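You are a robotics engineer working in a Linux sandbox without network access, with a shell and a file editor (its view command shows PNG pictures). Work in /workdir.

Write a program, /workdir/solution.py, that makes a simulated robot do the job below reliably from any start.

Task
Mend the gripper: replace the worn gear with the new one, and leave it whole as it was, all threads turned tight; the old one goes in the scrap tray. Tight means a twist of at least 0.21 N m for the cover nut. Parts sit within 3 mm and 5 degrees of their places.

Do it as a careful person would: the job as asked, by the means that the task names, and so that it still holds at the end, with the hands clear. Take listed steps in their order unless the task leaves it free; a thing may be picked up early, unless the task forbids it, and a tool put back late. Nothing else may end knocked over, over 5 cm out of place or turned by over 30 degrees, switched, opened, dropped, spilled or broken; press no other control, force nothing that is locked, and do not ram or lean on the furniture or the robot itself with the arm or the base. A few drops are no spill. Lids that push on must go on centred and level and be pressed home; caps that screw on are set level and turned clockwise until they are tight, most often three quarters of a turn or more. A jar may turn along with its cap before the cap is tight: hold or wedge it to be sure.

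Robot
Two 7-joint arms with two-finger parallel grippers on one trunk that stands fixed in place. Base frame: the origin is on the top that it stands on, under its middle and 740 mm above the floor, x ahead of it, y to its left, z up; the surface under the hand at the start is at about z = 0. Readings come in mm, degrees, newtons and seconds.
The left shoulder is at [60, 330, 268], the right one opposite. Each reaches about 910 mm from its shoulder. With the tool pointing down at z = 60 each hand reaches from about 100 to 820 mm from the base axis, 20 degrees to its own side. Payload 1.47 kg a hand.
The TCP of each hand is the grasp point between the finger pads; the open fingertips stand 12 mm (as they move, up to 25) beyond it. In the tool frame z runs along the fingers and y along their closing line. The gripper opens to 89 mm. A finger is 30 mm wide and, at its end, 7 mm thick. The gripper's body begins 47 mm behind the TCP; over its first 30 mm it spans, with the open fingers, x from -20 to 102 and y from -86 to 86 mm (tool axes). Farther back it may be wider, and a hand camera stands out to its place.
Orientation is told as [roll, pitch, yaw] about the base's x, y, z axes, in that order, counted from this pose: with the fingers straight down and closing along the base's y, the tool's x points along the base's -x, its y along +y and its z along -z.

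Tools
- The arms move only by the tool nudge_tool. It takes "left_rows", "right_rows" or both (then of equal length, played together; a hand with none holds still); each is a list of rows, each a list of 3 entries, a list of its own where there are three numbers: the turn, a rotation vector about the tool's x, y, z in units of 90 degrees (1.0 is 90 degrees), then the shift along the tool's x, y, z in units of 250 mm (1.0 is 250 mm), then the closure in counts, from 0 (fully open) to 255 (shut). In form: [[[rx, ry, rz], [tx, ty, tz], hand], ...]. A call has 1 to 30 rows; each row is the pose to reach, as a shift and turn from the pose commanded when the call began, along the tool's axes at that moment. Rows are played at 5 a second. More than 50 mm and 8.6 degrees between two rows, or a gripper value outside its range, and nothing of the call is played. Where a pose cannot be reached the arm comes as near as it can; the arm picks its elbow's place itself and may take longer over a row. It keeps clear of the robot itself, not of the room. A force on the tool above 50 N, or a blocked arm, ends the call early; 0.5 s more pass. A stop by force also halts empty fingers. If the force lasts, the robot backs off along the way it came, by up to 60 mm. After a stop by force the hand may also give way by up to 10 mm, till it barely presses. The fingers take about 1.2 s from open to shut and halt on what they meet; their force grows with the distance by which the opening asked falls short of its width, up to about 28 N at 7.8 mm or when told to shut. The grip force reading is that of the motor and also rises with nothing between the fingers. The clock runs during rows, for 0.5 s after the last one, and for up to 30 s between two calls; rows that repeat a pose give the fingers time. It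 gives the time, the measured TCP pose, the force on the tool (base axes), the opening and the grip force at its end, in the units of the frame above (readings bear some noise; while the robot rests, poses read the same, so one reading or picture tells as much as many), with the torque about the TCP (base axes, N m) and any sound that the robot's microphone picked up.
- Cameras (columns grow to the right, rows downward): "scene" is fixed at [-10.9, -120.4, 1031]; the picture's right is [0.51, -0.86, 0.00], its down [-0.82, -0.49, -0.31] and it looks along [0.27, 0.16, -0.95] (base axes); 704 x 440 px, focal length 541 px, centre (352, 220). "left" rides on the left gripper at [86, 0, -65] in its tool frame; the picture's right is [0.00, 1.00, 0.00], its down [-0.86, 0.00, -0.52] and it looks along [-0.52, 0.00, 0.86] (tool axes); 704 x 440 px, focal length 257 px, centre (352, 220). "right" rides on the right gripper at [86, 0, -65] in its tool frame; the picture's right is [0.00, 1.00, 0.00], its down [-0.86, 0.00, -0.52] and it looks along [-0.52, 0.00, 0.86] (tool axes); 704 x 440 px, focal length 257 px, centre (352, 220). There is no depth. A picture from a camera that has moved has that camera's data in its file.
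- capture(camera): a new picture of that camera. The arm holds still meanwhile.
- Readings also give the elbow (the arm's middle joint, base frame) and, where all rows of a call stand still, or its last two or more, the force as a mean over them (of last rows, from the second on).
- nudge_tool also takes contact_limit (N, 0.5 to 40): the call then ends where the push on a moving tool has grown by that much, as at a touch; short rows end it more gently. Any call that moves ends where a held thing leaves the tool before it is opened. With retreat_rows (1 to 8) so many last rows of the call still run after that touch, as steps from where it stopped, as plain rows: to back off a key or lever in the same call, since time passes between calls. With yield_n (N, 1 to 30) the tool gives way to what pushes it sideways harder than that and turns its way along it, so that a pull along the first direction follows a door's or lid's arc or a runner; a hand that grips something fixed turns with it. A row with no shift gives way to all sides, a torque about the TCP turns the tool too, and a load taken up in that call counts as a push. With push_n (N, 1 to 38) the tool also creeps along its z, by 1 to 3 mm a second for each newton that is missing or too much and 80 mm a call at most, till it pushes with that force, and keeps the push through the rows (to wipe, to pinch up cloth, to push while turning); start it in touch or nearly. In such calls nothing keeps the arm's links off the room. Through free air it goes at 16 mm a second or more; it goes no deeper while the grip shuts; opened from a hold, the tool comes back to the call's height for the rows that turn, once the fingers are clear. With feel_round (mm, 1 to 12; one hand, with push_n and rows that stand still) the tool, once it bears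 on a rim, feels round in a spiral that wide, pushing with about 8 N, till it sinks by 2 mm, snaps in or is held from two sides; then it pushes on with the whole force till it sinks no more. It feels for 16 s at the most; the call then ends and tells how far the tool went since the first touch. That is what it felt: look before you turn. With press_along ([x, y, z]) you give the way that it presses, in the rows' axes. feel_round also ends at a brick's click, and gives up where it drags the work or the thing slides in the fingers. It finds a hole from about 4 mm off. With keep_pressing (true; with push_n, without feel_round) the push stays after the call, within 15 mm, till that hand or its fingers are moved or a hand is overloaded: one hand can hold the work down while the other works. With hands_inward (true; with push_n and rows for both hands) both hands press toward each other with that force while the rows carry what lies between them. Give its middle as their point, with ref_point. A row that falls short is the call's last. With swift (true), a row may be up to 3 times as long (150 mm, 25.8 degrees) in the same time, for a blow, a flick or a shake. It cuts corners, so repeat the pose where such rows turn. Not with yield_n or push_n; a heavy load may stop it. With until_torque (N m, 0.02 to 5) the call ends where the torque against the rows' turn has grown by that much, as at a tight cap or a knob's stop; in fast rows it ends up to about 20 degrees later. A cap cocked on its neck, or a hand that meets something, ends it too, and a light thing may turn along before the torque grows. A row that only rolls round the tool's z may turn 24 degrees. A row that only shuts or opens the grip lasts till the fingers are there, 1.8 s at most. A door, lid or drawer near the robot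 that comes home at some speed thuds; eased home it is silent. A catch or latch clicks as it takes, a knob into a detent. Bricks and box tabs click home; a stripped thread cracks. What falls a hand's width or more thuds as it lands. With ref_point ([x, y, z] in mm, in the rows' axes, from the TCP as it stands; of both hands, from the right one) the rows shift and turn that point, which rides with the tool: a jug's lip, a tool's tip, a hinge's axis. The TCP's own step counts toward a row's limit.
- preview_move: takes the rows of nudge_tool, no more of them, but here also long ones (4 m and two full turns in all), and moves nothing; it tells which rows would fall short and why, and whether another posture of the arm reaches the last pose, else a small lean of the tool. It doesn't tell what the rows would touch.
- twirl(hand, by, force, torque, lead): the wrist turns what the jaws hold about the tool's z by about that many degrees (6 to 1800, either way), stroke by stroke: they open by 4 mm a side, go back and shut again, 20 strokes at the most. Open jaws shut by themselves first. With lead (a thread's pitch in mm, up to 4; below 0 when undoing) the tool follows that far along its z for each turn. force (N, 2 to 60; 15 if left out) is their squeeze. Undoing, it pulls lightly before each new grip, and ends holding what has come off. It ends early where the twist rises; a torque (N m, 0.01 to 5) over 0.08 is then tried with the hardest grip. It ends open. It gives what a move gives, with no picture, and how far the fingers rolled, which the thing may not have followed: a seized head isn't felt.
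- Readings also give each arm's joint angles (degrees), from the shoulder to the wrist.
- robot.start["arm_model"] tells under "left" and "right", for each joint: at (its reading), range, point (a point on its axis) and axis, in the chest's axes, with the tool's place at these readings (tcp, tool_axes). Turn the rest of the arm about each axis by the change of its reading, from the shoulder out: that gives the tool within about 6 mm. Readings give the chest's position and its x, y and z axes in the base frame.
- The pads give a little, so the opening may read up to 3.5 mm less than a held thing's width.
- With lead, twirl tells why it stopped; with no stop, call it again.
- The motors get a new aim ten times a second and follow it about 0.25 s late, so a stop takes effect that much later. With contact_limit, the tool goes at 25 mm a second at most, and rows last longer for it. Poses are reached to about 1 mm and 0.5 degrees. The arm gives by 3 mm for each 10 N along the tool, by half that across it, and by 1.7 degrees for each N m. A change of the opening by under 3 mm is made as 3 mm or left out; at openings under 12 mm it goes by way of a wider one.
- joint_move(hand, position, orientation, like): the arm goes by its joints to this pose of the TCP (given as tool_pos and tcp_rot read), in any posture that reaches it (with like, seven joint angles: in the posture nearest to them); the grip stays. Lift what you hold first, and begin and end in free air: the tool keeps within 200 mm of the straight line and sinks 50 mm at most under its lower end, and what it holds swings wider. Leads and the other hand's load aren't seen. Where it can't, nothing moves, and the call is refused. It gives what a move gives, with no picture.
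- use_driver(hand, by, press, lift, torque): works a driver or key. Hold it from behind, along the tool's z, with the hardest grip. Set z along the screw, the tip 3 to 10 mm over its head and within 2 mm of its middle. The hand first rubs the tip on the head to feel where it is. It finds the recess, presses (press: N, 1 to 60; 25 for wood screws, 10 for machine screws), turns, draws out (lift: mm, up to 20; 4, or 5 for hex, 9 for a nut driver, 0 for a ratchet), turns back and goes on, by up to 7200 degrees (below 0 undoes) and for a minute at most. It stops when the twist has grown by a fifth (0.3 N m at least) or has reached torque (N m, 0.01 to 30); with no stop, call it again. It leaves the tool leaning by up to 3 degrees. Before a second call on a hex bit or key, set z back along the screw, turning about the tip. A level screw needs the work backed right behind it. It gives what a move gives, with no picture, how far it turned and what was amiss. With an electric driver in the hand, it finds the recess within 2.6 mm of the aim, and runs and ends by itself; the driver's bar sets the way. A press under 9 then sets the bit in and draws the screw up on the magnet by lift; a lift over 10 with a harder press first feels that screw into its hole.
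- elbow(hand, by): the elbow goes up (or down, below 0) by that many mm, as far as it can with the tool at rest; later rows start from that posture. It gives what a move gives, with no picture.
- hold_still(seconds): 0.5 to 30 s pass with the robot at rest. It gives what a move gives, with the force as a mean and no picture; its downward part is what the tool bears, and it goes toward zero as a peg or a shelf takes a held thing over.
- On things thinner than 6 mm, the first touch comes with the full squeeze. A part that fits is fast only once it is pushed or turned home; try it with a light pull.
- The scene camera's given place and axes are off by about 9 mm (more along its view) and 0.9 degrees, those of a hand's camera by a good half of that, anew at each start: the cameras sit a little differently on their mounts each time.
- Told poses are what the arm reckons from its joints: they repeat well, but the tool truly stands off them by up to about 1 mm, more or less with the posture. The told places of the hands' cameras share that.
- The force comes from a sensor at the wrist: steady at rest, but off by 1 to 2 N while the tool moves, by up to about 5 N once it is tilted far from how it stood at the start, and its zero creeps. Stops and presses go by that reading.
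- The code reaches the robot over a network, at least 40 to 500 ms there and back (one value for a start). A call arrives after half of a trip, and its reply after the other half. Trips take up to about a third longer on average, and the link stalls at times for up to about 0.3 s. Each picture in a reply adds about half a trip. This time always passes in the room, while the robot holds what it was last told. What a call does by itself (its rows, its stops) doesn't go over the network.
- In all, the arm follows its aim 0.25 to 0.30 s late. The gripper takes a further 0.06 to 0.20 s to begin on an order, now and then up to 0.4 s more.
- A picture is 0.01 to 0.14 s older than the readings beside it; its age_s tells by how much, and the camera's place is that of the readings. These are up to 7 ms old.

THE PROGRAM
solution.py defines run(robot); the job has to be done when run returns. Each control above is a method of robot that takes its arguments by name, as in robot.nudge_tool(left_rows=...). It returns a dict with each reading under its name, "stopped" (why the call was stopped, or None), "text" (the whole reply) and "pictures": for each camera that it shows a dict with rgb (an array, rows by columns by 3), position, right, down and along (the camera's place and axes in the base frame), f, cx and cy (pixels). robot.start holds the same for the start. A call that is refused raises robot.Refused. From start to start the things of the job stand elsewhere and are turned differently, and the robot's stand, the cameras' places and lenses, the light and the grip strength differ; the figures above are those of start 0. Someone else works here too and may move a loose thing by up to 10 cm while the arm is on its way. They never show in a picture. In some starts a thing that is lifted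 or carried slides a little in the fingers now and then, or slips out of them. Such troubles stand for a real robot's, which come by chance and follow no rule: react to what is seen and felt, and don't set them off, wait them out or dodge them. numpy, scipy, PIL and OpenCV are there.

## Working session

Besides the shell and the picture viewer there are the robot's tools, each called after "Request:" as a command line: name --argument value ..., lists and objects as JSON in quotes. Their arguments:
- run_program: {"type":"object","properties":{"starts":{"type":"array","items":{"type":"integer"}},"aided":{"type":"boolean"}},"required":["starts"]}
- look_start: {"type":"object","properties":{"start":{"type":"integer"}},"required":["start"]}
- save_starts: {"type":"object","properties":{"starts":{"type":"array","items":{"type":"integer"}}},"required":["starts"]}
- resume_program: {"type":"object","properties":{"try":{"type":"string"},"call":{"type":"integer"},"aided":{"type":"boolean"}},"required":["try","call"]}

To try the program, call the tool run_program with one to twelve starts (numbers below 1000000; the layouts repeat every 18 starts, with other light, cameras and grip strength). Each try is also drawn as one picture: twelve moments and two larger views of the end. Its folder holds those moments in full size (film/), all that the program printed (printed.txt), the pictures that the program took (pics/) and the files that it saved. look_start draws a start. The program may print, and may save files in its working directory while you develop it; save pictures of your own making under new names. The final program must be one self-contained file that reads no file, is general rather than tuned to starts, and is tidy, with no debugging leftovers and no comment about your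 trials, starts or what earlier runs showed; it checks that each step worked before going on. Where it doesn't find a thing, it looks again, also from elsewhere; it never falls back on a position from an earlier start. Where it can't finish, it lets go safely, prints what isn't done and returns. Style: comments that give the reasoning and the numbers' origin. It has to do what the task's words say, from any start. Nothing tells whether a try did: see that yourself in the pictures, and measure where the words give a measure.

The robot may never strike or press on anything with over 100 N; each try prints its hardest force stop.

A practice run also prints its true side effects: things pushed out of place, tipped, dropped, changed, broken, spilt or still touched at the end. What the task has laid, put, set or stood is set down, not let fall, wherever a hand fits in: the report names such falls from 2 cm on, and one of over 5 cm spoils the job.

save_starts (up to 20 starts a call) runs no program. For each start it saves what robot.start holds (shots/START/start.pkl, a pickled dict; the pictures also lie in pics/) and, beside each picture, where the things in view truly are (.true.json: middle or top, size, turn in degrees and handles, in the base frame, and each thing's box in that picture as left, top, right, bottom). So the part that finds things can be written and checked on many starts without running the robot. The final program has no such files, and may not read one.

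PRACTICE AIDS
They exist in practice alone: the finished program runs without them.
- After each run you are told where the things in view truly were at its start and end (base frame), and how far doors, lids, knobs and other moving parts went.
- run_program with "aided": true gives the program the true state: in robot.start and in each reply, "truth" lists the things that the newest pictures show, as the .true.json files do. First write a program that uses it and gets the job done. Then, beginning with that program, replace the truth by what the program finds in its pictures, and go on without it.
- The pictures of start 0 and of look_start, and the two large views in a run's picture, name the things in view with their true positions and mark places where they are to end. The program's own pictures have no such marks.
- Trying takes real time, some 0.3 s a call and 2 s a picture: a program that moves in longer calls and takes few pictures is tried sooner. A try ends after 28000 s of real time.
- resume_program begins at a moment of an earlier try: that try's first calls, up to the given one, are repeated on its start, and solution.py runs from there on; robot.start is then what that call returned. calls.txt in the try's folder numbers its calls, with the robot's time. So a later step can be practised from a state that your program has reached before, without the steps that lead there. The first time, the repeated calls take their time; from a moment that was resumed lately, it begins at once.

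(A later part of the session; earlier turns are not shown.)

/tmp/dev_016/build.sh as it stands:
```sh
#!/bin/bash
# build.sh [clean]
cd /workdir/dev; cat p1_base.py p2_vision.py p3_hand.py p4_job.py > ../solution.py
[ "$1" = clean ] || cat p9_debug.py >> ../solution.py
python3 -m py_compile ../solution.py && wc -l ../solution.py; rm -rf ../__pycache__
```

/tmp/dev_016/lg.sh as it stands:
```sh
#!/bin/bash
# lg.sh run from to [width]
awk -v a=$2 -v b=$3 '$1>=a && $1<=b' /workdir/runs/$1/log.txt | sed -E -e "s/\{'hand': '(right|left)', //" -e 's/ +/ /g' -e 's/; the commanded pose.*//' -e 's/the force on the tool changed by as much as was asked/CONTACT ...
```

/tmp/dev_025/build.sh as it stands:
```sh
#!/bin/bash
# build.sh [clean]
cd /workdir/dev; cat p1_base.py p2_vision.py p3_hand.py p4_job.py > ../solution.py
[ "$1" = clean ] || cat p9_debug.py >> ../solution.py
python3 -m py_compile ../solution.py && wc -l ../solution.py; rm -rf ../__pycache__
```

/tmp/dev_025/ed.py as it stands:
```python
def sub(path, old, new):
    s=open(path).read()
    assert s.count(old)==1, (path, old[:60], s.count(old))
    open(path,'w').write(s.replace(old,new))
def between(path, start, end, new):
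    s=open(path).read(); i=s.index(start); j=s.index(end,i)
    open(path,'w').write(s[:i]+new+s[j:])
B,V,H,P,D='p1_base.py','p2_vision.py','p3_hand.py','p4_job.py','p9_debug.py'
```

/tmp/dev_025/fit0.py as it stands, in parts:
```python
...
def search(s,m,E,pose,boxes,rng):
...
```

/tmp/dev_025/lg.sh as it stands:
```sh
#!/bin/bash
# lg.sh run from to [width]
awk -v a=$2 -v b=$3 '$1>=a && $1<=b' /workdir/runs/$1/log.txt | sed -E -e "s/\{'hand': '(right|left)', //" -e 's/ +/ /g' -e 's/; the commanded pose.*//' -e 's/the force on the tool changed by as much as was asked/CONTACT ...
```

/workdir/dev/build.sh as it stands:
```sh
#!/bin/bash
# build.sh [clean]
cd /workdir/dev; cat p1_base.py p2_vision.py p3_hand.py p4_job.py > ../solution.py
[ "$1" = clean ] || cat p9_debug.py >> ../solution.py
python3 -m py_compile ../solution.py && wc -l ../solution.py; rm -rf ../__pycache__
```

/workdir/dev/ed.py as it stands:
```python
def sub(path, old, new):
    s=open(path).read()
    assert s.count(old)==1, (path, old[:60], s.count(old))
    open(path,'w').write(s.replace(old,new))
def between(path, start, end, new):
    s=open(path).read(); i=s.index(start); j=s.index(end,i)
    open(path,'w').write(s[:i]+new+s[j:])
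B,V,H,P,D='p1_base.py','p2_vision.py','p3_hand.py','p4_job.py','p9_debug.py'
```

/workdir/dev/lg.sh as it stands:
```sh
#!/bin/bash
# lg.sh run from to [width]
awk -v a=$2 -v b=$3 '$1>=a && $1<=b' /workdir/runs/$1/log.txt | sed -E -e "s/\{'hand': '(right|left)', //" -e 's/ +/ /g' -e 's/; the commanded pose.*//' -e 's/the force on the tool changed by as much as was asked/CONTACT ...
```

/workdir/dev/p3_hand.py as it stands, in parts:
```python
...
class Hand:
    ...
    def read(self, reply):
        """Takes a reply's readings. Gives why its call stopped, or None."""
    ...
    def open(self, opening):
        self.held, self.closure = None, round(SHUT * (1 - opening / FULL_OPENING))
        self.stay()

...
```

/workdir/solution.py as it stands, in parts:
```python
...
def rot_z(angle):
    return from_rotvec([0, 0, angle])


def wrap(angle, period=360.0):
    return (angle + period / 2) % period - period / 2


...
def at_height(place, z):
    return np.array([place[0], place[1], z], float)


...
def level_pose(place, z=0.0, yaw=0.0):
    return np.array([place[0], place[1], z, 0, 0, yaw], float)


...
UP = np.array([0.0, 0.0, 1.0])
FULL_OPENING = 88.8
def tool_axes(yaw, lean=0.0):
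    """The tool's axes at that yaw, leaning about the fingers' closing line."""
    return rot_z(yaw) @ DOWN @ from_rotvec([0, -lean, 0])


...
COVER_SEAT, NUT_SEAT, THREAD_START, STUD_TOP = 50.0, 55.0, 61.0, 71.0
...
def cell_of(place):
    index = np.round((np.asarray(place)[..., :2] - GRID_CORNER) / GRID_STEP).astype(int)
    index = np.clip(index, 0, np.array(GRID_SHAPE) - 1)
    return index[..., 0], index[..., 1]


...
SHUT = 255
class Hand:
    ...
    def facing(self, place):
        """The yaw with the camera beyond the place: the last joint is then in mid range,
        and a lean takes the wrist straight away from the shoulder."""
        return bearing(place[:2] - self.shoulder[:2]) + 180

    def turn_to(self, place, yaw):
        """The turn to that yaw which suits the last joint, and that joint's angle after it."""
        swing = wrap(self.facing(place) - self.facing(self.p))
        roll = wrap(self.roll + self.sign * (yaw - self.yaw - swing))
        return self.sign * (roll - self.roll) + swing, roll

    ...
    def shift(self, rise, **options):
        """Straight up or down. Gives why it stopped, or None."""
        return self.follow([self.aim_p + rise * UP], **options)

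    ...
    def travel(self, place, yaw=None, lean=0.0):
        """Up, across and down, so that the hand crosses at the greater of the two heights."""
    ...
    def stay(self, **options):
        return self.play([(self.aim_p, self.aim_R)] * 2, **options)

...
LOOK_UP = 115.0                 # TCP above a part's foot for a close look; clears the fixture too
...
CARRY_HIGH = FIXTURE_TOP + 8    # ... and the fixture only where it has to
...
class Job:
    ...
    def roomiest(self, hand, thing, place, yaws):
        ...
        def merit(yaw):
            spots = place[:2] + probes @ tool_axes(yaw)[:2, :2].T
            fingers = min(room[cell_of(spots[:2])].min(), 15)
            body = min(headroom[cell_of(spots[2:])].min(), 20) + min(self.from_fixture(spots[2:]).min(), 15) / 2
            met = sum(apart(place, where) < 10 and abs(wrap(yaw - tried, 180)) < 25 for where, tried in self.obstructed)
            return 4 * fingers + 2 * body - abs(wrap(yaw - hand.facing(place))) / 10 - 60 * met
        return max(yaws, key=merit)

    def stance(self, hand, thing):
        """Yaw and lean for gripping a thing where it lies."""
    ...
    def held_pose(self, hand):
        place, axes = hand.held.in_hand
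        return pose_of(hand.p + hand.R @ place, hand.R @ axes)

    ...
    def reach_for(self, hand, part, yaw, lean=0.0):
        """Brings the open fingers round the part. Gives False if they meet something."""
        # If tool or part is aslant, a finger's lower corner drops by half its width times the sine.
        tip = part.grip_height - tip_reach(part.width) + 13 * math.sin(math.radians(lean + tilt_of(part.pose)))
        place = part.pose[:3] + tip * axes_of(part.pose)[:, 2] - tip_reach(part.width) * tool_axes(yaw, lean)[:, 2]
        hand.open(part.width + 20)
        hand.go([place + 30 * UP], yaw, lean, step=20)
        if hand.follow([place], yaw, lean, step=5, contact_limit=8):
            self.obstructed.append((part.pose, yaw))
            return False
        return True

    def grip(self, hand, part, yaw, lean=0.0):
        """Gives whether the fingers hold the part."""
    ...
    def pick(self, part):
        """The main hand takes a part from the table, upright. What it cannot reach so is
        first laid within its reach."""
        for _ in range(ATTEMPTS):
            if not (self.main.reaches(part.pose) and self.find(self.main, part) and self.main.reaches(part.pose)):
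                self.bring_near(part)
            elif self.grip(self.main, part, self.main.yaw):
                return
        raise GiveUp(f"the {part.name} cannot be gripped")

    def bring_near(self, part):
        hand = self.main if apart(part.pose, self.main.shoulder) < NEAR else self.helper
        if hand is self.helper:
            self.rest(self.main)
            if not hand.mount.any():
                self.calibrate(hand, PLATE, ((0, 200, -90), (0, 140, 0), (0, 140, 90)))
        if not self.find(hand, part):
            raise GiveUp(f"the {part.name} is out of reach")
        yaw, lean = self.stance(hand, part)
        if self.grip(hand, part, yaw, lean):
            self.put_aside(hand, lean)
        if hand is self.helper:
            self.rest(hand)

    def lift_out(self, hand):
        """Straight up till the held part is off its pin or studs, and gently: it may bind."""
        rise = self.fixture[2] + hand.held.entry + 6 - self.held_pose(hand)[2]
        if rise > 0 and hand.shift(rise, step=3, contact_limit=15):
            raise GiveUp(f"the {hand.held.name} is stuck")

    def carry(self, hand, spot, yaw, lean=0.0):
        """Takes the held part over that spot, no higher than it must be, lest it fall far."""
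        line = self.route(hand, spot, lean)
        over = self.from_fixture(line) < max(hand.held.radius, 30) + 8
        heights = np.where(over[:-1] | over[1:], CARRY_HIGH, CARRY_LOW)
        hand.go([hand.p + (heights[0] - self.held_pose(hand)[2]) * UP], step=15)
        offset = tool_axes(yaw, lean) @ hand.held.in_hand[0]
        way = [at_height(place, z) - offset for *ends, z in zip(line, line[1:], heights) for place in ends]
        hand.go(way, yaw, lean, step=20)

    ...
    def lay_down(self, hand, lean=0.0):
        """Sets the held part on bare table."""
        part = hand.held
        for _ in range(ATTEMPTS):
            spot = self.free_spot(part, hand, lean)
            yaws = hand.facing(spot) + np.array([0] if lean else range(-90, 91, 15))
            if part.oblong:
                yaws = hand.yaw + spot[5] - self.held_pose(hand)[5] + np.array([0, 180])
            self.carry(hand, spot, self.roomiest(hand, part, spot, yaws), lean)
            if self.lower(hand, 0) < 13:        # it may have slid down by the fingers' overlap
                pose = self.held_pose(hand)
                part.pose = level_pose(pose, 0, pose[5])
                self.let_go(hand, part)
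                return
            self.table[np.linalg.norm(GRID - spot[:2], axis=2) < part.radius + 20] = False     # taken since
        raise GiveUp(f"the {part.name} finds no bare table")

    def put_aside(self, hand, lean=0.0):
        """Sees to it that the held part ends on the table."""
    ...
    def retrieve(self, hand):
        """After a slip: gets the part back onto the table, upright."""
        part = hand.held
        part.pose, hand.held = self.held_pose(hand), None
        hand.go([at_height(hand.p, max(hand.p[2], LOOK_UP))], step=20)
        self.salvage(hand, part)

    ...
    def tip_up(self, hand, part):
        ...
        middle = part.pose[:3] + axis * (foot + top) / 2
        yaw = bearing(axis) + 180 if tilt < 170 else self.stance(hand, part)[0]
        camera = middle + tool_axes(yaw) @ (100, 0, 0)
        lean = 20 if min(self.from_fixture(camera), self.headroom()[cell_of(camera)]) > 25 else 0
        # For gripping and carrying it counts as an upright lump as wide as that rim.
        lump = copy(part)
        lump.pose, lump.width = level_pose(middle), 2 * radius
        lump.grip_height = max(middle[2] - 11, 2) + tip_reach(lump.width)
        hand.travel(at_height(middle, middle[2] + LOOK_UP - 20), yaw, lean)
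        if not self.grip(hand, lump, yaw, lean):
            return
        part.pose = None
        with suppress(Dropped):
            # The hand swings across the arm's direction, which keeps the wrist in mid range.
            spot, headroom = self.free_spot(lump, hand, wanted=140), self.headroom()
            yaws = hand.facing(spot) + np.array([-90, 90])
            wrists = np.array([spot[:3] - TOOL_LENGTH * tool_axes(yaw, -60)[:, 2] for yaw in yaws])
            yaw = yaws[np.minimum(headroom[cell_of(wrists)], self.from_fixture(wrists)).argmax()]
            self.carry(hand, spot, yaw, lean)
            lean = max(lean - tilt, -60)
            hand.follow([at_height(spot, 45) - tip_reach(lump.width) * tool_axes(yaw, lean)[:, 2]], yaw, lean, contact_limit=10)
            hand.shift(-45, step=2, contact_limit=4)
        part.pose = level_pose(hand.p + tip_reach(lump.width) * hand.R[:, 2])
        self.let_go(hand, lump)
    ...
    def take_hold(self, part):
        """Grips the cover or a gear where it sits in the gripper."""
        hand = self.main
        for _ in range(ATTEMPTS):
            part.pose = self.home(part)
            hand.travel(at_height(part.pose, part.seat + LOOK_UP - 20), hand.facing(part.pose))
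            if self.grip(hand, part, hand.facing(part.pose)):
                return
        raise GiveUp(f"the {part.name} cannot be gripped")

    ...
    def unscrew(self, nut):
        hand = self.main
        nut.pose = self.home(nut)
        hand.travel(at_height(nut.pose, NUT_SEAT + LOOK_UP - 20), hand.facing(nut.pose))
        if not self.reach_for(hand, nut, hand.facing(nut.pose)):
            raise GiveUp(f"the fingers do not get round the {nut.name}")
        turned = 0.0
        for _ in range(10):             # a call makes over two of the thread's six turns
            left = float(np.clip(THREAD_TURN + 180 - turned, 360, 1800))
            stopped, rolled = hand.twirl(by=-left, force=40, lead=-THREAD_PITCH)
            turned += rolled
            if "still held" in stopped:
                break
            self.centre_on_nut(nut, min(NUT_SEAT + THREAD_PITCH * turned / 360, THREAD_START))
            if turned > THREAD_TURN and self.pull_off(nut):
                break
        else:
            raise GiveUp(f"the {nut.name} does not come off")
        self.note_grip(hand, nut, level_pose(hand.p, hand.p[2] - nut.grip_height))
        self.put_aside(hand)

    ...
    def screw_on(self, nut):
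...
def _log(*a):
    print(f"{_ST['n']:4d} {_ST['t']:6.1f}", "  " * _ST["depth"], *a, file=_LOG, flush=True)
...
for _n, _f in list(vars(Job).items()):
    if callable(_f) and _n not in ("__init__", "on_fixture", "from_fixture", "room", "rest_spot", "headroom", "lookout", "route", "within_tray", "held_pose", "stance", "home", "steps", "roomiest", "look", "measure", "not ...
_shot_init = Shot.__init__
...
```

```bash
cd /workdir; python3 dev/sum.py 026; dev/lg.sh 026_start42 52 145 | grep -v " fit (" | cut -c1-190 | head -150
```

```text
026_start32 g 25.9 -880 -910 -550H -910 -900 -530H 1050 1060 106T 0T 1080 1080 10T 20T
      22:bring_near
026_start33 g 23.5 -880 -910 -550H -910 -910 -520H 1060 1060 163T 22T 1080 1080 10T 21T
      22:bring_near 78:retrieve 80:hunt 88:hunt
026_start42 g 28.0 -880 -920 -380H
      22:bring_near 57:retrieve 59:hunt 71:reach_for=False 73:grip=False 74:hunt 85:reach_for=False 87:grip=False 88:hunt 99:reach_for=False 101:grip=False 102:hunt 113:reach_for=False 115:grip=False 116:hunt 127:reach_for=False 129:grip=False 130:hunt 141:! reach_for GiveUp("the right arm's way is not free (stopped in row 3 (right hand): the force on the tool passed its limit at 53 N (the readings are from after the stop); the commanded pose is now the measured one)")
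026_start43 g 28.9 -920 -920 -380H -870 -870 -589 1070 1050 68T 21T 872 1054 268T 233T
      22:bring_near 74:pull_off 79:retrieve 81:hunt
026_start44 g 28.4 -920 -920 -380H -870 -870 -600 1050 1050 83T 1T 866 1046 295T 1T
      51:pull_off 150:retrieve 152:hunt 160:hunt
026_start45 g 28.8 -880 -910 -550H -910 -900 -530 1050 1060 130T 1T 1080 1080 20T 1T
      22:bring_near 38:grip=False 40:bring_near 89:pull_off 142:retrieve 144:hunt 165:insert=False 200:retrieve 202:hunt
026_start46 g 28.6 -920 -920 -500H -870 -870 -560H 1050 1050 83T 51T 1060 1060 61T 10T
      22:bring_near 128:sits_in_hand=False 128:insert=False 162:retrieve 164:hunt
026_start47 g 26.4 -910 -910 -520H -910 -900 -530H 1060 1060 63T 1T 1080 1080 10T 20T
      80:retrieve 82:hunt 104:lies_in_tray=False 136:grip=False 138:find=False 138:bring_near 191:retrieve 193:hunt
026_start48 g 28.6 -880 -910 -550H -910 -900 -530H 1050 1060 114T 1T 1080 1080 10T 22T
      20:bring_near
026_start49 g 28.3 -880 -910 -550H -910 -910 -370H 1050 1050 85T 17T 1080 1080 11T 22T
      22:bring_near
026_start50 g 28.6 -880 -910 -550H -910 -900 -530H 1050 1060 87T 1T 1080 1080 10T 17T
      20:bring_near 128:sits_in_hand=False 128:insert=False
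026_start51 g 28.6 -880 -910 -550H -910 -910 -520H 1050 1050 84T 28T 1080 1080 10T 28T
      21:bring_near 57:retrieve 59:hunt 150:insert=False
 52 266.2 . nudge r 25r p [275.5, 57.3, 88.1] [-0.1, -0.3, -84.5] w 41.6 g 0.1 F [-0.1, -0.1, 0.1] Tz 0.01 e 549 q [16, 11, 46, 133, -12, 40, -26] 
 53 268.3 . nudge r 6r p [274.4, 56.9, 88.2] [0.0, 0.2, -119.1] w 41.6 g 0.1 F [-0.3, -0.3, -0.6] Tz 0.0 e 550 q [20, 10, 41, 133, -10, 40, 8] 
 54 292.1 . twirl r 0r 'by': -540.0, 'force': 40, 'lead': -1.0} p [275.2, 56.0, 94.1] [0.3, 0.1, 81.1] w 27.5 g 28.0 F [-0.4, 0.1, -0.8] Tz 0.0 e 517 q [-14, 30, 78, 131, -39, 50, -172] fing
 54 292.1 > put_aside (right) 
 54 292.1 > lift_out (right) 
 55 294.0 . nudge r 5r {'contact_limit': 15} p [275.6, 56.1, 105.2] [0.3, 0.1, 81.1] w 27.5 g 27.9 F [-0.5, -0.7, -0.4] Tz 0.0 e 504 q [-18, 35, 83, 130, -44, 55, -168] 
 55 294.0 > lay_down (right,0.00) 
 55 294.0 > free_spot (first nut,right,0.00) 
 55 294.0 < free_spot [276. -22. 0. 0. 0. 0.]
 55 294.0 > carry (right,[276. -22. 0. 0. 0. 0.],234.94,0.00) 
 56 296.3 . nudge r 2r p [275.8, 55.9, 112.5] [0.3, 0.1, 81.1] w 27.5 g 27.6 F [-0.3, -0.4, -0.2] Tz 0.0 e 501 q [-19, 37, 85, 129, -45, 57, -168] 
 57 300.2 . nudge r 25r p [276.1, -7.9, 112.4] [0.2, -0.2, -25.3] w 0.0 g 15.9 F [-0.2, -0.5, 0.1] Tz 0.0 e 553 q [-51, 17, 107, 143, -24, 44, -81] stop@16: the held thing left the tool
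 57 300.2 ! carry Dropped()
 57 300.2 ! lay_down Dropped()
 57 300.2 > retrieve (right) 
 58 301.4 . nudge r 2r p [276.0, -7.7, 114.6] [0.2, -0.2, -25.1] w 0.0 g 21.8 F [0.1, -0.5, -0.1] Tz 0.0 e 552 q [-51, 17, 107, 143, -24, 45, -81] 
 58 301.4 > salvage (right,first nut) 
 59 303.9 . nudge r 2r p [276.2, -7.7, 115.1] [0.2, -0.2, -25.1] w 88.8 g 0.1 F [-0.1, -0.7, -0.2] Tz 0.01 e 552 q [-51, 17, 108, 143, -24, 45, -80] 
 59 303.9 > hunt (right,first nut) 
 60 305.6 . nudge r 3r p [276.1, -7.7, 170.4] [0.3, -0.2, -25.1] w 88.8 g 0.1 F [0.0, -0.7, -0.1] Tz 0.0 e 542 q [-58, 26, 118, 138, -27, 57, -77] 
 61 311.6 . nudge r 25r p [276.0, -7.5, 170.2] [0.0, -0.1, 172.8] w 88.8 g 0.1 F [-0.3, -0.3, -0.2] Tz 0.01 e 562 q [-85, 14, 142, 139, -11, 53, 72] 
 62 312.9 . nudge r 2r p [276.1, -7.6, 170.3] [0.0, -0.1, 166.2] w 88.8 g 0.1 F [0.0, -0.8, -0.1] Tz 0.0 e 562 q [-85, 14, 143, 139, -11, 53, 78] 
 64 316.7 . nudge r 12r p [276.0, -8.1, 169.7] [0.2, 0.1, -123.9] w 88.8 g 0.0 F [0.1, -0.2, 0.0] Tz 0.0 e 559 q [-75, 17, 133, 139, -15, 54, 12] 
 66 320.6 . nudge r 12r p [275.8, -8.3, 170.0] [0.1, 0.2, -54.1] w 88.8 g 0.0 F [-0.1, -0.5, 0.1] Tz 0.0 e 551 q [-64, 22, 122, 138, -22, 56, -52] 
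 67 320.6 fit_top [272.86 13.94 16. 0. 180. 0. ]
 67 320.6 < hunt [272.86 13.94 16. 0. 180. 0. ]
 67 320.6 > tip_up (right,first nut) 
 68 325.6 . nudge r 7r p [274.0, 13.0, 101.1] [0.1, 0.0, -91.8] w 88.8 g 0.1 F [-0.2, -0.8, 0.2] Tz 0.01 e 561 q [-57, 1, 115, 141, -2, 40, -29] 
 68 325.6 > grip (right,first nut,268.23,0) 
 68 325.6 > reach_for (right,first nut,268.23,0) 
 69 327.7 . nudge r 2r p [273.8, 13.0, 101.1] [0.0, 0.0, -91.7] w 48.1 g 0.2 F [-0.1, -0.8, 0.0] Tz 0.0 e 561 q [-57, 1, 115, 141, -2, 40, -29] 
 70 329.4 . nudge r 4r p [271.5, 13.8, 55.8] [0.0, -0.1, -91.8] w 48.1 g 0.0 F [0.1, -0.2, -0.1] Tz 0.01 e 550 q [-64, -11, 123, 142, 17, 33, -42] 
 71 331.7 . nudge r 7r {'contact_limit': 8} p [274.1, 15.0, 31.7] [-0.1, 0.1, -91.7] w 38.3 g 0.0 F [0.4, -1.1, 2.6] Tz -0.01 e 539 q [-69, -17, 130, 141, 27, 30, -50] stop@7: CONTACT
 71 331.7 < reach_for False
 71 331.7 > let_go (right,first nut) 
 72 333.0 . nudge r 2r p [273.1, 14.7, 30.8] [-0.1, 0.2, -91.8] w 48.1 g 0.1 F [0.2, -0.6, 0.7] Tz -0.01 e 539 q [-69, -17, 130, 142, 27, 30, -50] 
 73 335.1 . nudge r 6r p [272.4, 15.0, 113.9] [-0.1, -0.1, -91.8] w 48.1 g 0.1 F [-0.2, -0.3, 0.1] Tz 0.0 e 562 q [-55, 5, 114, 140, -6, 43, -25] 
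 73 335.1 < grip False
 74 337.2 . nudge r 2r p [272.4, 15.0, 113.9] [-0.1, -0.1, -91.8] w 88.8 g 0.1 F [-0.1, -0.3, -0.1] Tz 0.0 e 562 q [-55, 5, 114, 140, -6, 43, -25] 
 74 337.2 > hunt (right,first nut) 
 75 338.9 . nudge r 3r p [272.3, 15.0, 169.6] [-0.1, -0.1, -91.8] w 88.8 g 0.1 F [-0.1, -0.9, -0.3] Tz 0.01 e 558 q [-61, 15, 121, 135, -16, 54, -17] 
 76 343.0 . nudge r 16r p [271.9, 14.1, 169.1] [0.1, 0.0, 168.2] w 88.8 g 0.1 F [0.1, -0.3, 0.1] Tz 0.0 e 562 q [-75, 12, 134, 136, -10, 53, 78] 
 78 347.0 . nudge r 12r p [272.4, 14.3, 169.7] [-0.1, -0.1, -121.8] w 88.8 g 0.1 F [-0.1, 0.1, -0.2] Tz 0.0 e 560 q [-66, 14, 126, 136, -14, 54, 11] 
 80 350.9 . nudge r 12r p [271.8, 14.1, 170.1] [0.2, 0.0, -51.5] w 88.8 g 0.2 F [0.0, -0.6, -0.1] Tz 0.01 e 550 q [-53, 20, 115, 135, -23, 56, -52] 
 81 350.9 fit_top [272.16 12.27 16. 0. 180. 0. ]
 81 350.9 < hunt [272.16 12.27 16. 0. 180. 0. ]
 81 350.9 > tip_up (right,first nut) 
 82 355.2 . nudge r 4r p [271.8, 12.0, 100.6] [0.0, -0.1, -61.6] w 88.8 g 0.0 F [-0.6, -0.6, -0.4] Tz 0.01 e 561 q [-42, 5, 100, 141, -8, 40, -54] 
 82 355.2 > grip (right,first nut,298.19,0) 
 82 355.2 > reach_for (right,first nut,298.19,0) 
 83 357.1 . nudge r 2r p [271.9, 12.4, 100.7] [0.1, 0.0, -61.6] w 47.2 g 0.1 F [-0.5, -0.3, -0.2] Tz 0.01 e 561 q [-42, 5, 100, 141, -8, 40, -54] 
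 84 358.8 . nudge r 4r p [272.4, 11.9, 56.6] [-0.1, 0.0, -61.8] w 47.2 g 0.1 F [-0.3, -0.4, -0.3] Tz 0.01 e 546 q [-55, -14, 115, 142, 24, 34, -77] 
 85 361.3 . nudge r 7r {'contact_limit': 8} p [274.5, 13.1, 30.2] [0.4, 0.2, -62.1] w 47.5 g 0.1 F [-0.7, -1.1, 2.0] Tz -0.01 e 534 q [-62, -20, 124, 141, 33, 31, -84] stop@7: CONTACT
 85 361.3 < reach_for False
 85 361.3 > let_go (right,first nut) 
 86 362.6 . nudge r 2r p [274.5, 13.1, 30.2] [0.3, 0.2, -62.0] w 47.5 g 0.1 F [-0.8, -1.1, 1.9] Tz 0.01 e 534 q [-62, -20, 124, 141, 33, 31, -84] 
 87 364.7 . nudge r 6r p [274.9, 12.9, 114.7] [0.2, 0.0, -62.0] w 47.2 g 0.0 F [0.3, -0.9, -0.1] Tz 0.0 e 559 q [-18, -9, 76, 140, 13, 43, -70] 
 87 364.7 < grip False
 88 366.5 . nudge r 2r p [274.9, 13.0, 114.7] [0.2, 0.0, -62.0] w 88.8 g 0.1 F [0.1, -0.8, -0.3] Tz 0.0 e 559 q [-18, -9, 76, 140, 13, 43, -70] 
 88 366.5 > hunt (right,first nut) 
 89 368.2 . nudge r 3r p [274.8, 12.9, 169.5] [0.2, 0.0, -62.0] w 88.8 g 0.0 F [-0.1, -0.9, -0.1] Tz 0.0 e 552 q [-10, -20, 64, 135, 22, 55, -77] 
 90 373.1 . nudge r 20r p [271.6, 12.2, 169.5] [0.1, 0.0, 168.3] w 88.8 g 0.1 F [-0.2, -0.3, 0.1] Tz 0.01 e 480 q [-28, -46, 75, 133, 48, 71, 33] 
 92 376.7 . nudge r 11r p [272.0, 11.9, 170.2] [-0.2, -0.1, -121.9] w 88.8 g 0.1 F [0.1, -0.6, -0.5] Tz 0.0 e 529 q [-19, -30, 72, 134, 33, 61, -26] 
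 94 380.6 . nudge r 12r p [272.4, 12.0, 169.7] [-0.1, 0.1, -51.8] w 88.8 g 0.1 F [-0.5, -0.4, 0.0] Tz 0.0 e 554 q [-6, -18, 62, 136, 20, 55, -86] 
 95 380.6 fit_top [272.59 14. 16. 0. 180. 0. ]
 95 380.6 < hunt [272.59 14. 16. 0. 180. 0. ]
 95 380.6 > tip_up (right,first nut) 
 96 386.3 . nudge r 11r p [272.9, 14.3, 100.6] [-0.1, 0.2, -121.8] w 88.8 g 0.0 F [0.1, -0.2, 0.7] Tz 0.01 e 538 q [-32, -23, 89, 139, 33, 46, -24] 
 96 386.3 > grip (right,first nut,238.27,0) 
 96 386.3 > reach_for (right,first nut,238.27,0) 
 97 388.4 . nudge r 2r p [272.7, 14.4, 100.6] [-0.1, 0.1, -121.7] w 47.5 g 0.0 F [-0.3, -0.3, 0.3] Tz 0.01 e 538 q [-32, -23, 89, 139, 33, 46, -24] 
 98 390.1 . nudge r 4r p [272.5, 13.5, 56.3] [-0.1, 0.1, -121.7] w 47.5 g 0.1 F [-0.1, -0.4, -0.1] Tz 0.0 e 530 q [-46, -24, 106, 140, 38, 39, -28] 
 99 392.2 . nudge r 7r {'contact_limit': 8} p [272.9, 13.9, 34.3] [-0.1, 0.2, -121.6] w 47.5 g 0.1 F [0.0, -0.5, 0.0] Tz 0.01 e 522 q [-52, -26, 114, 140, 43, 37, -31] stop@6: CONTACT
 99 392.2 < reach_for False
 99 392.2 > let_go (right,first nut) 
 100 393.5 . nudge r 2r p [273.0, 13.9, 34.3] [-0.1, 0.2, -121.7] w 47.5 g 0.2 F [-0.1, -0.4, -0.1] Tz 0.01 e 522 q [-52, -26, 114, 140, 43, 37, -31] 
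 101 395.6 . nudge r 6r p [272.4, 13.9, 115.5] [0.1, 0.0, -121.7] w 47.5 g 0.0 F [-0.1, -0.8, 0.4] Tz -0.01 e 541 q [-27, -22, 84, 138, 30, 48, -23] 
 101 395.6 < grip False
 102 397.7 . nudge r 2r p [272.4, 14.0, 115.4] [0.1, -0.1, -121.7] w 88.3 g 0.0 F [-0.2, -0.6, 0.1] Tz 0.0 e 541 q [-27, -22, 84, 138, 30, 48, -23] 
 102 397.7 > hunt (right,first nut) 
 103 399.4 . nudge r 3r p [272.6, 14.2, 170.1] [0.1, 0.0, -121.7] w 88.3 g 0.1 F [-0.1, -0.6, -0.3] Tz 0.01 e 539 q [-17, -26, 71, 134, 29, 58, -23] 
 104 402.7 . nudge r 12r p [272.2, 13.9, 170.1] [0.3, 0.1, 168.4] w 88.3 g 0.0 F [0.0, -0.4, 0.1] Tz 0.0 e 493 q [-26, -43, 75, 133, 44, 68, 35] 
 106 406.5 . nudge r 12r p [271.5, 14.4, 169.6] [-0.1, 0.0, -121.6] w 88.3 g 0.0 F [-0.2, -0.4, -0.3] Tz 0.0 e 537 q [-17, -27, 71, 134, 30, 59, -24] 
 108 410.3 . nudge r 12r p [272.1, 14.1, 170.1] [0.0, 0.2, -51.8] w 88.3 g 0.0 F [0.1, -0.2, -0.1] Tz 0.01 e 557 q [-3, -16, 59, 136, 17, 54, -84] 
 109 410.3 fit_top [272.43 13.91 16. 0. 180. 0. ]
 109 410.3 < hunt [272.43 13.91 16. 0. 180. 0. ]
 109 410.3 > tip_up (right,first nut) 
 110 416.9 . nudge r 16r p [272.4, 13.9, 100.2] [0.1, 0.0, -151.8] w 88.3 g 0.1 F [-0.1, -0.3, 0.2] Tz 0.0 e 532 q [-32, -26, 90, 139, 36, 48, 4] 
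 110 416.9 > grip (right,first nut,208.28,0) 
 110 416.9 > reach_for (right,first nut,208.28,0) 
 111 418.8 . nudge r 2r p [272.4, 13.9, 100.3] [0.1, 0.0, -151.7] w 48.3 g 0.0 F [0.1, -0.4, 0.2] Tz 0.01 e 533 q [-32, -26, 90, 139, 36, 47, 4] 
 112 420.5 . nudge r 4r p [273.1, 12.8, 56.5] [0.0, -0.1, -151.8] w 48.9 g 0.1 F [-0.3, -4.1, 2.1] Tz 0.05 e 525 q [-45, -26, 105, 140, 41, 41, 0] 
 113 422.0 . nudge r 7r {'contact_limit': 8} p [273.4, 11.2, 52.0] [0.1, 0.0, -151.7] w 48.3 g 0.1 F [-0.5, -5.6, 2.7] Tz 0.06 e 524 q [-46, -26, 106, 140, 42, 40, 0] stop@3: CONTACT
 113 422.0 < reach_for False
 113 422.0 > let_go (right,first nut) 
 114 423.3 . nudge r 2r p [273.3, 11.3, 51.9] [0.0, -0.1, -151.8] w 48.1 g 0.1 F [-0.5, -8.2, 4.4] Tz 0.08 e 524 q [-46, -26, 106, 140, 42, 40, 0] 
 115 425.2 . nudge r 5r p [272.1, 14.5, 115.0] [0.1, 0.0, -151.7] w 48.3 g 0.0 F [0.1, -0.1, -0.1] Tz 0.0 e 536 q [-28, -25, 85, 138, 34, 49, 5] 
 115 425.2 < grip False
 116 427.3 . nudge r 2r p [272.1, 14.6, 114.9] [0.1, 0.0, -151.7] w 88.3 g 0.0 F [-0.1, -0.1, 0.2] Tz 0.01 e 536 q [-28, -25, 85, 138, 34, 49, 5] 
 116 427.3 > hunt (right,first nut) 
 117 428.9 . nudge r 3r p [272.2, 13.6, 170.4] [0.1, 0.1, -151.7] w 88.3 g 0.1 F [-0.4, -0.4, -0.2] Tz 0.0 e 534 q [-18, -28, 71, 134, 32, 60, 5] 
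 118 431.2 . nudge r 7r p [272.3, 14.2, 170.1] [0.1, 0.1, 168.2] w 88.3 g 0.0 F [-0.4, -0.5, -0.1] Tz 0.0 e 508 q [-24, -38, 75, 133, 41, 65, 38] 
 120 435.0 . nudge r 12r p [272.2, 13.7, 169.7] [0.0, 0.0, -121.8] w 88.3 g 0.1 F [-0.1, -0.2, 0.0] Tz 0.01 e 545 q [-13, -23, 68, 135, 26, 57, -20] 
 122 438.9 . nudge r 12r p [272.4, 13.7, 170.1] [0.1, 0.2, -51.6] w 88.3 g 0.1 F [-0.1, -0.6, -0.1] Tz 0.01 e 559 q [1, -15, 56, 136, 16, 54, -82] 
 123 438.9 fit_top [272.73 13.95 16. 0. 180. 0. ]
 123 438.9 < hunt [272.73 13.95 16. 0. 180. 0. ]
 123 438.9 > tip_up (right,first nut) 
 124 444.1 . nudge r 7r p [272.6, 14.9, 100.9] [0.2, 0.0, -91.6] w 88.3 g 0.0 F [-0.1, 0.2, -0.2] Tz 0.01 e 561 q [-15, -2, 74, 141, 2, 40, -32] 
 124 444.1 > grip (right,first nut,268.25,0) 
 124 444.1 > reach_for (right,first nut,268.25,0) 
 125 446.1 . nudge r 2r p [273.3, 14.2, 100.7] [0.0, 0.0, -91.5] w 48.1 g 0.1 F [-0.2, -0.1, -0.2] Tz 0.01 e 561 q [-15, -1, 73, 141, 2, 40, -32] 
 126 447.8 . nudge r 4r p [272.3, 13.7, 56.6] [0.1, 0.1, -91.8] w 48.1 g 0.1 F [-0.2, -0.2, -0.1] Tz 0.0 e 548 q [-6, 13, 63, 142, -22, 34, -14] 
 127 450.2 . nudge r 7r {'contact_limit': 8} p [273.1, 14.1, 30.7] [0.0, 0.1, -91.8] w 48.1 g 0.5 F [-0.2, -1.4, 1.7] Tz 0.02 e 536 q [1, 19, 54, 141, -30, 31, -8] stop@7: CONTACT
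 127 450.2 < reach_for False
 127 450.2 > let_go (right,first nut) 
 128 451.5 . nudge r 2r p [273.0, 14.1, 30.8] [0.1, 0.1, -91.8] w 48.1 g 0.0 F [0.3, -0.6, 1.4] Tz 0.0 e 536 q [1, 19, 54, 141, -30, 31, -8] 
 129 453.5 . nudge r 6r p [273.0, 14.2, 114.6] [0.1, 0.1, -91.8] w 48.1 g 0.0 F [-0.1, -0.4, -0.4] Tz 0.01 e 560 q [-15, -8, 73, 140, 11, 43, -38] 
 129 453.5 < grip False
 130 455.5 . nudge r 2r p [273.0, 14.3, 114.5] [0.1, 0.1, -91.8] w 88.8 g 0.0 F [0.0, -0.2, -0.6] Tz 0.0 e 560 q [-15, -8, 73, 140, 11, 43, -38] 
 130 455.5 > hunt (right,first nut) 
 131 457.1 . nudge r 3r p [272.8, 14.3, 169.8] [0.1, 0.2, -91.9] w 88.8 g 0.2 F [0.2, -0.2, -0.1] Tz 0.0 e 554 q [-6, -18, 62, 136, 20, 55, -45] 
 132 461.2 . nudge r 16r p [271.8, 14.1, 170.0] [0.2, 0.1, 168.4] w 88.8 g 0.1 F [-0.1, -0.7, -0.3] Tz 0.0 e 510 q [-24, -37, 74, 133, 40, 65, 39] 
 134 465.1 . nudge r 12r p [272.0, 13.9, 170.1] [-0.1, 0.0, -121.7] w 88.8 g 0.1 F [-0.1, -0.4, 0.0] Tz 0.0 e 547 q [-12, -22, 67, 135, 25, 57, -20] 
 136 468.9 . nudge r 12r p [271.6, 13.6, 169.9] [0.0, 0.2, -51.7] w 88.8 g 0.1 F [0.1, -0.6, 0.0] Tz 0.02 e 559 q [2, -15, 54, 136, 15, 54, -82] 
 137 468.9 fit_top [272.35 13.85 16. 0. 180. 0. ]
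 137 468.9 < hunt [272.35 13.85 16. 0. 180. 0. ]
 137 468.9 > tip_up (right,first nut) 
 138 477.0 . nudge r 20r p [272.3, 14.0, 100.6] [0.1, -0.1, 178.4] w 88.8 g 0.0 F [0.2, -0.3, 0.3] Tz 0.0 e 530 q [-32, -27, 89, 139, 37, 48, 32] 
 138 477.0 > grip (right,first nut,178.29,0) 
 138 477.0 > reach_for (right,first nut,178.29,0) 
 139 479.1 . nudge r 2r p [272.4, 14.0, 100.8] [0.0, -0.1, 178.5] w 48.1 g 0.2 F [0.1, -0.3, 0.2] Tz 0.0 e 530 q [-32, -27, 89, 139, 37, 48, 32] 
 140 480.7 . nudge r 4r p [272.9, 18.2, 66.8] [-2.5, -0.1, 178.9] w 49.7 g 2.4 F [-9.4, -6.6, 29.9] Tz 0.27 e 530 q [-41, -25, 101, 141, 42, 40, 28] 
 141 482.4 . nudge r 4r {'contact_limit': 15} p [273.2, 18.0, 66.6] [-2.6, 0.4, 178.6] w 50.5 g 0.0 F [-1.4, -4.0, 5.2] Tz 0.06 e 530 q [-41, -25, 101, 141, 42, 40, 29] stops so far: 1, the 
 141 482.4 ! reach_for GiveUp("the right arm's way is not free (stop@3: the force on the tool passed its limit at 53 N (the readings are from after the stop)
 141 482.4 ! grip GiveUp("the right arm's way is not free (stop@3: the force on the tool passed its limit at 53 N (the readings are from after the stop)
 141 482.4 ! tip_up GiveUp("the right arm's way is not free (stop@3: the force on the tool passed its limit at 53 N (the readings are from after the stop)
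 141 482.4 ! salvage GiveUp("the right arm's way is not free (stop@3: the force on the tool passed its limit at 53 N (the readings are from after the stop)
 141 482.4 ! retrieve GiveUp("the right arm's way is not free (stop@3: the force on the tool passed its limit at 53 N (the readings are from after the stop)
 141 482.4 ! put_aside GiveUp("the right arm's way is not free (stop@3: the force on the tool passed its limit at 53 N (the readings are from after the stop)
 141 482.4 ! unscrew GiveUp("the right arm's way is not free (stop@3: the force on the tool passed its limit at 53 N (the readings are from after the stop)
 141 482.4 > stand_down () 
 142 484.9 . nudge r 2r p [273.2, 12.0, 64.1] [-2.1, 0.2, 178.4] w 64.8 g 0.2 F [-0.4, -9.0, -1.7] Tz 0.01 e 530 q [-41, -25, 100, 142, 42, 39, 29] stops so far: 1, the hardest at 53 N
 143 488.0 . nudge r 11r p [272.1, 18.0, 252.9] [-2.1, 0.2, 178.4] w 65.6 g 0.1 F [0.1, -0.6, 0.0] Tz -0.01 e 527 q [-14, -33, 60, 126, 31, 73, 34] stops so far: 1, the hardest at 53 N
```

```bash
cd /workdir; python3 - <<'E'
import re,glob
for d in sorted(glob.glob('runs/02[0256]_*')):
    L=open(d+'/log.txt').read().split('\n')
    for i,l in enumerate(L):
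        if '> retrieve' in l:
            mv=[x for x in L[:i] if '. nudge' in x][-1]
            p=re.search(r' p (\[[^]]*\])',mv).group(1)
            name=re.search(r'salvage \(\w+,([^)]*)',' '.join(L[i:i+4])).group(1)
            ctx=[x.split('!')[1].split()[0] for x in L[i-4:i] if '! ' in x]
            h=[x for x in L[i:] if '< hunt' in x][:1]
            print(d[5:],name,p,ctx,re.sub(' +',' ',h[0].split('hunt')[1]) if h else None)
E
```

```text
Traceback (most recent call last):
  File "<stdin>", line 8, in <module>
AttributeError: 'NoneType' object has no attribute 'group'
```

```bash
cd /workdir; python3 - <<'E'
import re,glob
for d in sorted(glob.glob('runs/02[0256]_*')):
    L=open(d+'/log.txt').read().split('\n')
    for i,l in enumerate(L):
        if '> retrieve' in l:
            mv=[x for x in L[:i] if '. nudge' in x][-1]
            p=re.search(r' p (\[[^]]*\])',mv).group(1)
            m=re.search(r'(?:salvage|hunt) \(\w+,([^)]*)',' '.join(L[i:i+8])); name=m and m.group(1)
            ctx=[x.split('!')[1].split()[0] for x in L[i-4:i] if '! ' in x]
            h=[x for x in L[i:] if '< hunt' in x][:1]
            print(d[5:],name,p,ctx,re.sub(' +',' ',h[0].split('hunt')[1]) if h else None)
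E
```

```text
020_start8 first nut [274.1, 44.1, 111.7] ['carry', 'insert']  [338.68 -19.49 0.48 -0.14 -0.92 0. ]
022_start25 first nut [274.0, -5.1, 112.3] ['carry', 'lay_down']  [266.04 -50.2 0.97 1.9 -2.38 0. ]
022_start25 second nut [344.6, 259.9, 66.4] ['carry', 'insert']  [333.82 269.08 0.06 -1.15 0.34 0. ]
022_start28 first nut [274.0, 0.8, 111.2] ['carry', 'insert']  [328.61 -31.93 -4.99 0.32 -4.3 0. ]
025_start33 second nut [282.1, 98.6, 112.0] ['carry', 'insert']  [255.25 -41.96 13.75 68.94 57.85 0. ]
025_start38 first nut [275.4, 57.6, 105.2] ['lift_out']  [275.42 57.78 60.58 -0.28 0.17 0. ]
026_start33 second nut [302.5, 68.0, 112.3] ['carry', 'lay_down']  [300. -82. 0. 0. 0. 0.]
026_start42 first nut [276.1, -7.9, 112.4] ['carry', 'lay_down']  [272.86 13.94 16. 0. 180. 0. ]
026_start43 second nut [342.3, 259.4, 66.3] ['carry', 'lay_down']  [332.74 254.84 -0.11 0.88 -0.82 0. ]
026_start44 first nut [275.6, 57.7, 112.6] ['carry', 'insert']  [289.91 -44.51 0.37 1.78 -0.98 0. ]
026_start45 new gear [274.2, 259.3, 75.5] ['carry', 'insert']  [268.85 263.83 0.38 1.28 -0.59 17.26]
026_start45 cover [202.3, 120.2, 104.6] ['carry', 'insert']  [201.7 120.4 0.47 -0.24 -0.09 -0.6 ]
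026_start46 cover [198.8, -70.3, 69.9] ['carry', 'insert']  [196.74 -70.01 0.49 -0.31 -0.84 1.65]
026_start47 worn gear [418.7, -8.6, 92.2] ['carry']  [430.07 18.31 5.28 16.21 -0.23 25.15]
026_start47 cover [261.9, -36.3, 109.9] ['carry', 'insert']  [258.5 -37.38 0.82 1. -0.48 89.2 ]
026_start51 first nut [284.6, 84.9, 112.0] ['carry', 'lay_down']  [253.67 71.43 0.83 7.42 -0.31 0. ]
```

```bash
cd /workdir/dev; python3 - <<'E'
exec(open('ed.py').read())
sub(P,'''            return 4 * fingers + 2 * body - abs(wrap(yaw - hand.facing(place))) / 10 - 60 * met
        return max(yaws, key=merit)
''','''            awkward = hand.turn_to(place, yaw)[0] if hand.held else wrap(yaw - hand.facing(place))
            return 4 * fingers + 2 * body - abs(awkward) / 10 - 60 * met
        return max(yaws, key=merit)

    def sidestep(self, part, yaw):
        """The pads are 30 mm wide, so they can take a part well off their middle. Gives the
        shift that keeps the open fingers' corners off what the part lies next to."""
        room, axes, half = self.room(part), tool_axes(yaw), part.width / 2
        corners = np.array(list(itertools.product((-16, 16), (-half - 19, -half, half, half + 19), [0]))) @ axes.T
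        return max((step * axes[:, 0] for step in (0, -5, 5, -10, 10)),
                   key=lambda shift: min(room[cell_of(part.pose[:3] + corners + shift)].min(), 3))
''')
sub(P,'''        hand.open(part.width + 20)
        hand.go([place + 30 * UP], yaw, lean, step=20)
''','''        if part.pose[2] < 5:
            place += self.sidestep(part, yaw)
        hand.open(part.width + 20)
        hand.travel(at_height(place, max(place[2] + 30, LOOK_UP)), yaw, lean)
''')
sub(P,'''            elif self.grip(self.main, part, self.main.yaw):
                return
''','''            elif self.grip(self.main, part, self.main.yaw):
                if abs(part.in_hand[0][0]) < 3:
                    return
                self.put_aside(self.main)       # where there is room to take it by its middle
''')
sub(P,'''            yaw, lean = self.stance(hand, part)
            hand.travel(at_height(part.pose, height + LOOK_UP - 20), yaw, lean)
''','''            yaw, lean = self.stance(hand, part)
''')
sub(P,'''        hand.travel(at_height(middle, middle[2] + LOOK_UP - 20), yaw, lean)
        if not self.grip(hand, lump, yaw, lean):
            return
        part.pose = None
''','''        part.pose = None
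        if not self.grip(hand, lump, yaw, lean):
            part.pose = lump.pose
            return
''')
sub(P,'''            hand.travel(at_height(part.pose, part.seat + LOOK_UP - 20), hand.facing(part.pose))
''','')
sub(P,'''        hand.travel(at_height(nut.pose, NUT_SEAT + LOOK_UP - 20), hand.facing(nut.pose))
''','')
sub(P,'''        rise = self.fixture[2] + hand.held.entry + 6 - self.held_pose(hand)[2]
        if rise > 0 and hand.shift(rise, step=3, contact_limit=15):
''','''        rise = CARRY_HIGH - self.held_pose(hand)[2]
        if rise > 2 and hand.shift(rise, step=3, contact_limit=15):
''')
sub(P,'''        hand.go([hand.p + (heights[0] - self.held_pose(hand)[2]) * UP], step=15)
''','''        rise = heights[0] - self.held_pose(hand)[2]
        if abs(rise) > 2:
            hand.go([hand.p + rise * UP], step=15)
        if heights[0] < heights[-1] and abs(wrap(yaw - hand.yaw)) > 30:     # a long turn is made low down
            hand.go([hand.aim_p], yaw)
''')
sub(P,"np.array([0] if lean else range(-90, 91, 15))","np.array([0] if lean else range(-120, 121, 15))")
sub(D,'"headroom", "lookout"','"headroom", "sidestep", "lookout"')
E
cat > exp_edge.py <<'E'

# ---- experiment: let nuts fall from carrying height at the fixture's edge, then recover
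def _steps(self):
    rng = np.random.default_rng(int(self.hands[0].p[0] * 10))
    def trial(part, sign):
        def go():
            hand = self.main
            try:
                try:
                    self.pick(part)
                    spot = level_pose(self.fixture[:3] + rot_z(self.fixture[5]) @ (rng.uniform(-15, 25), sign * rng.uniform(68, 112), 0))
                    self.carry(hand, spot, hand.facing(spot) + rng.uniform(-60, 60))
                    hand.closure = round(SHUT * (1 - (part.width + 8) / FULL_OPENING)); hand.stay()
                    _log("DROP", part.name, spot)
                except Dropped:
                    _log("DROP", part.name, np.zeros(6))
                self.retrieve(hand)
                _log("RESULT ok")
            except GiveUp as e:
                _log("RESULT fail", e)
                if hand.held: self.put_aside(hand)
                part.lost = True
        return ("trial", lambda: None if getattr(part, "lost", 0) else go())
    n1, n2 = self.nuts
    return [("s", self.survey), ("u", partial(self.unscrew, n1))] + [trial(n1, -1)] * 6 + [("p", lambda: None if getattr(n1, "lost", 0) else self.screw_on(n1))]
Job.steps = _steps
E
./build.sh; cat exp_edge.py >> ../solution.py
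```

```text
1431 ../solution.py
```

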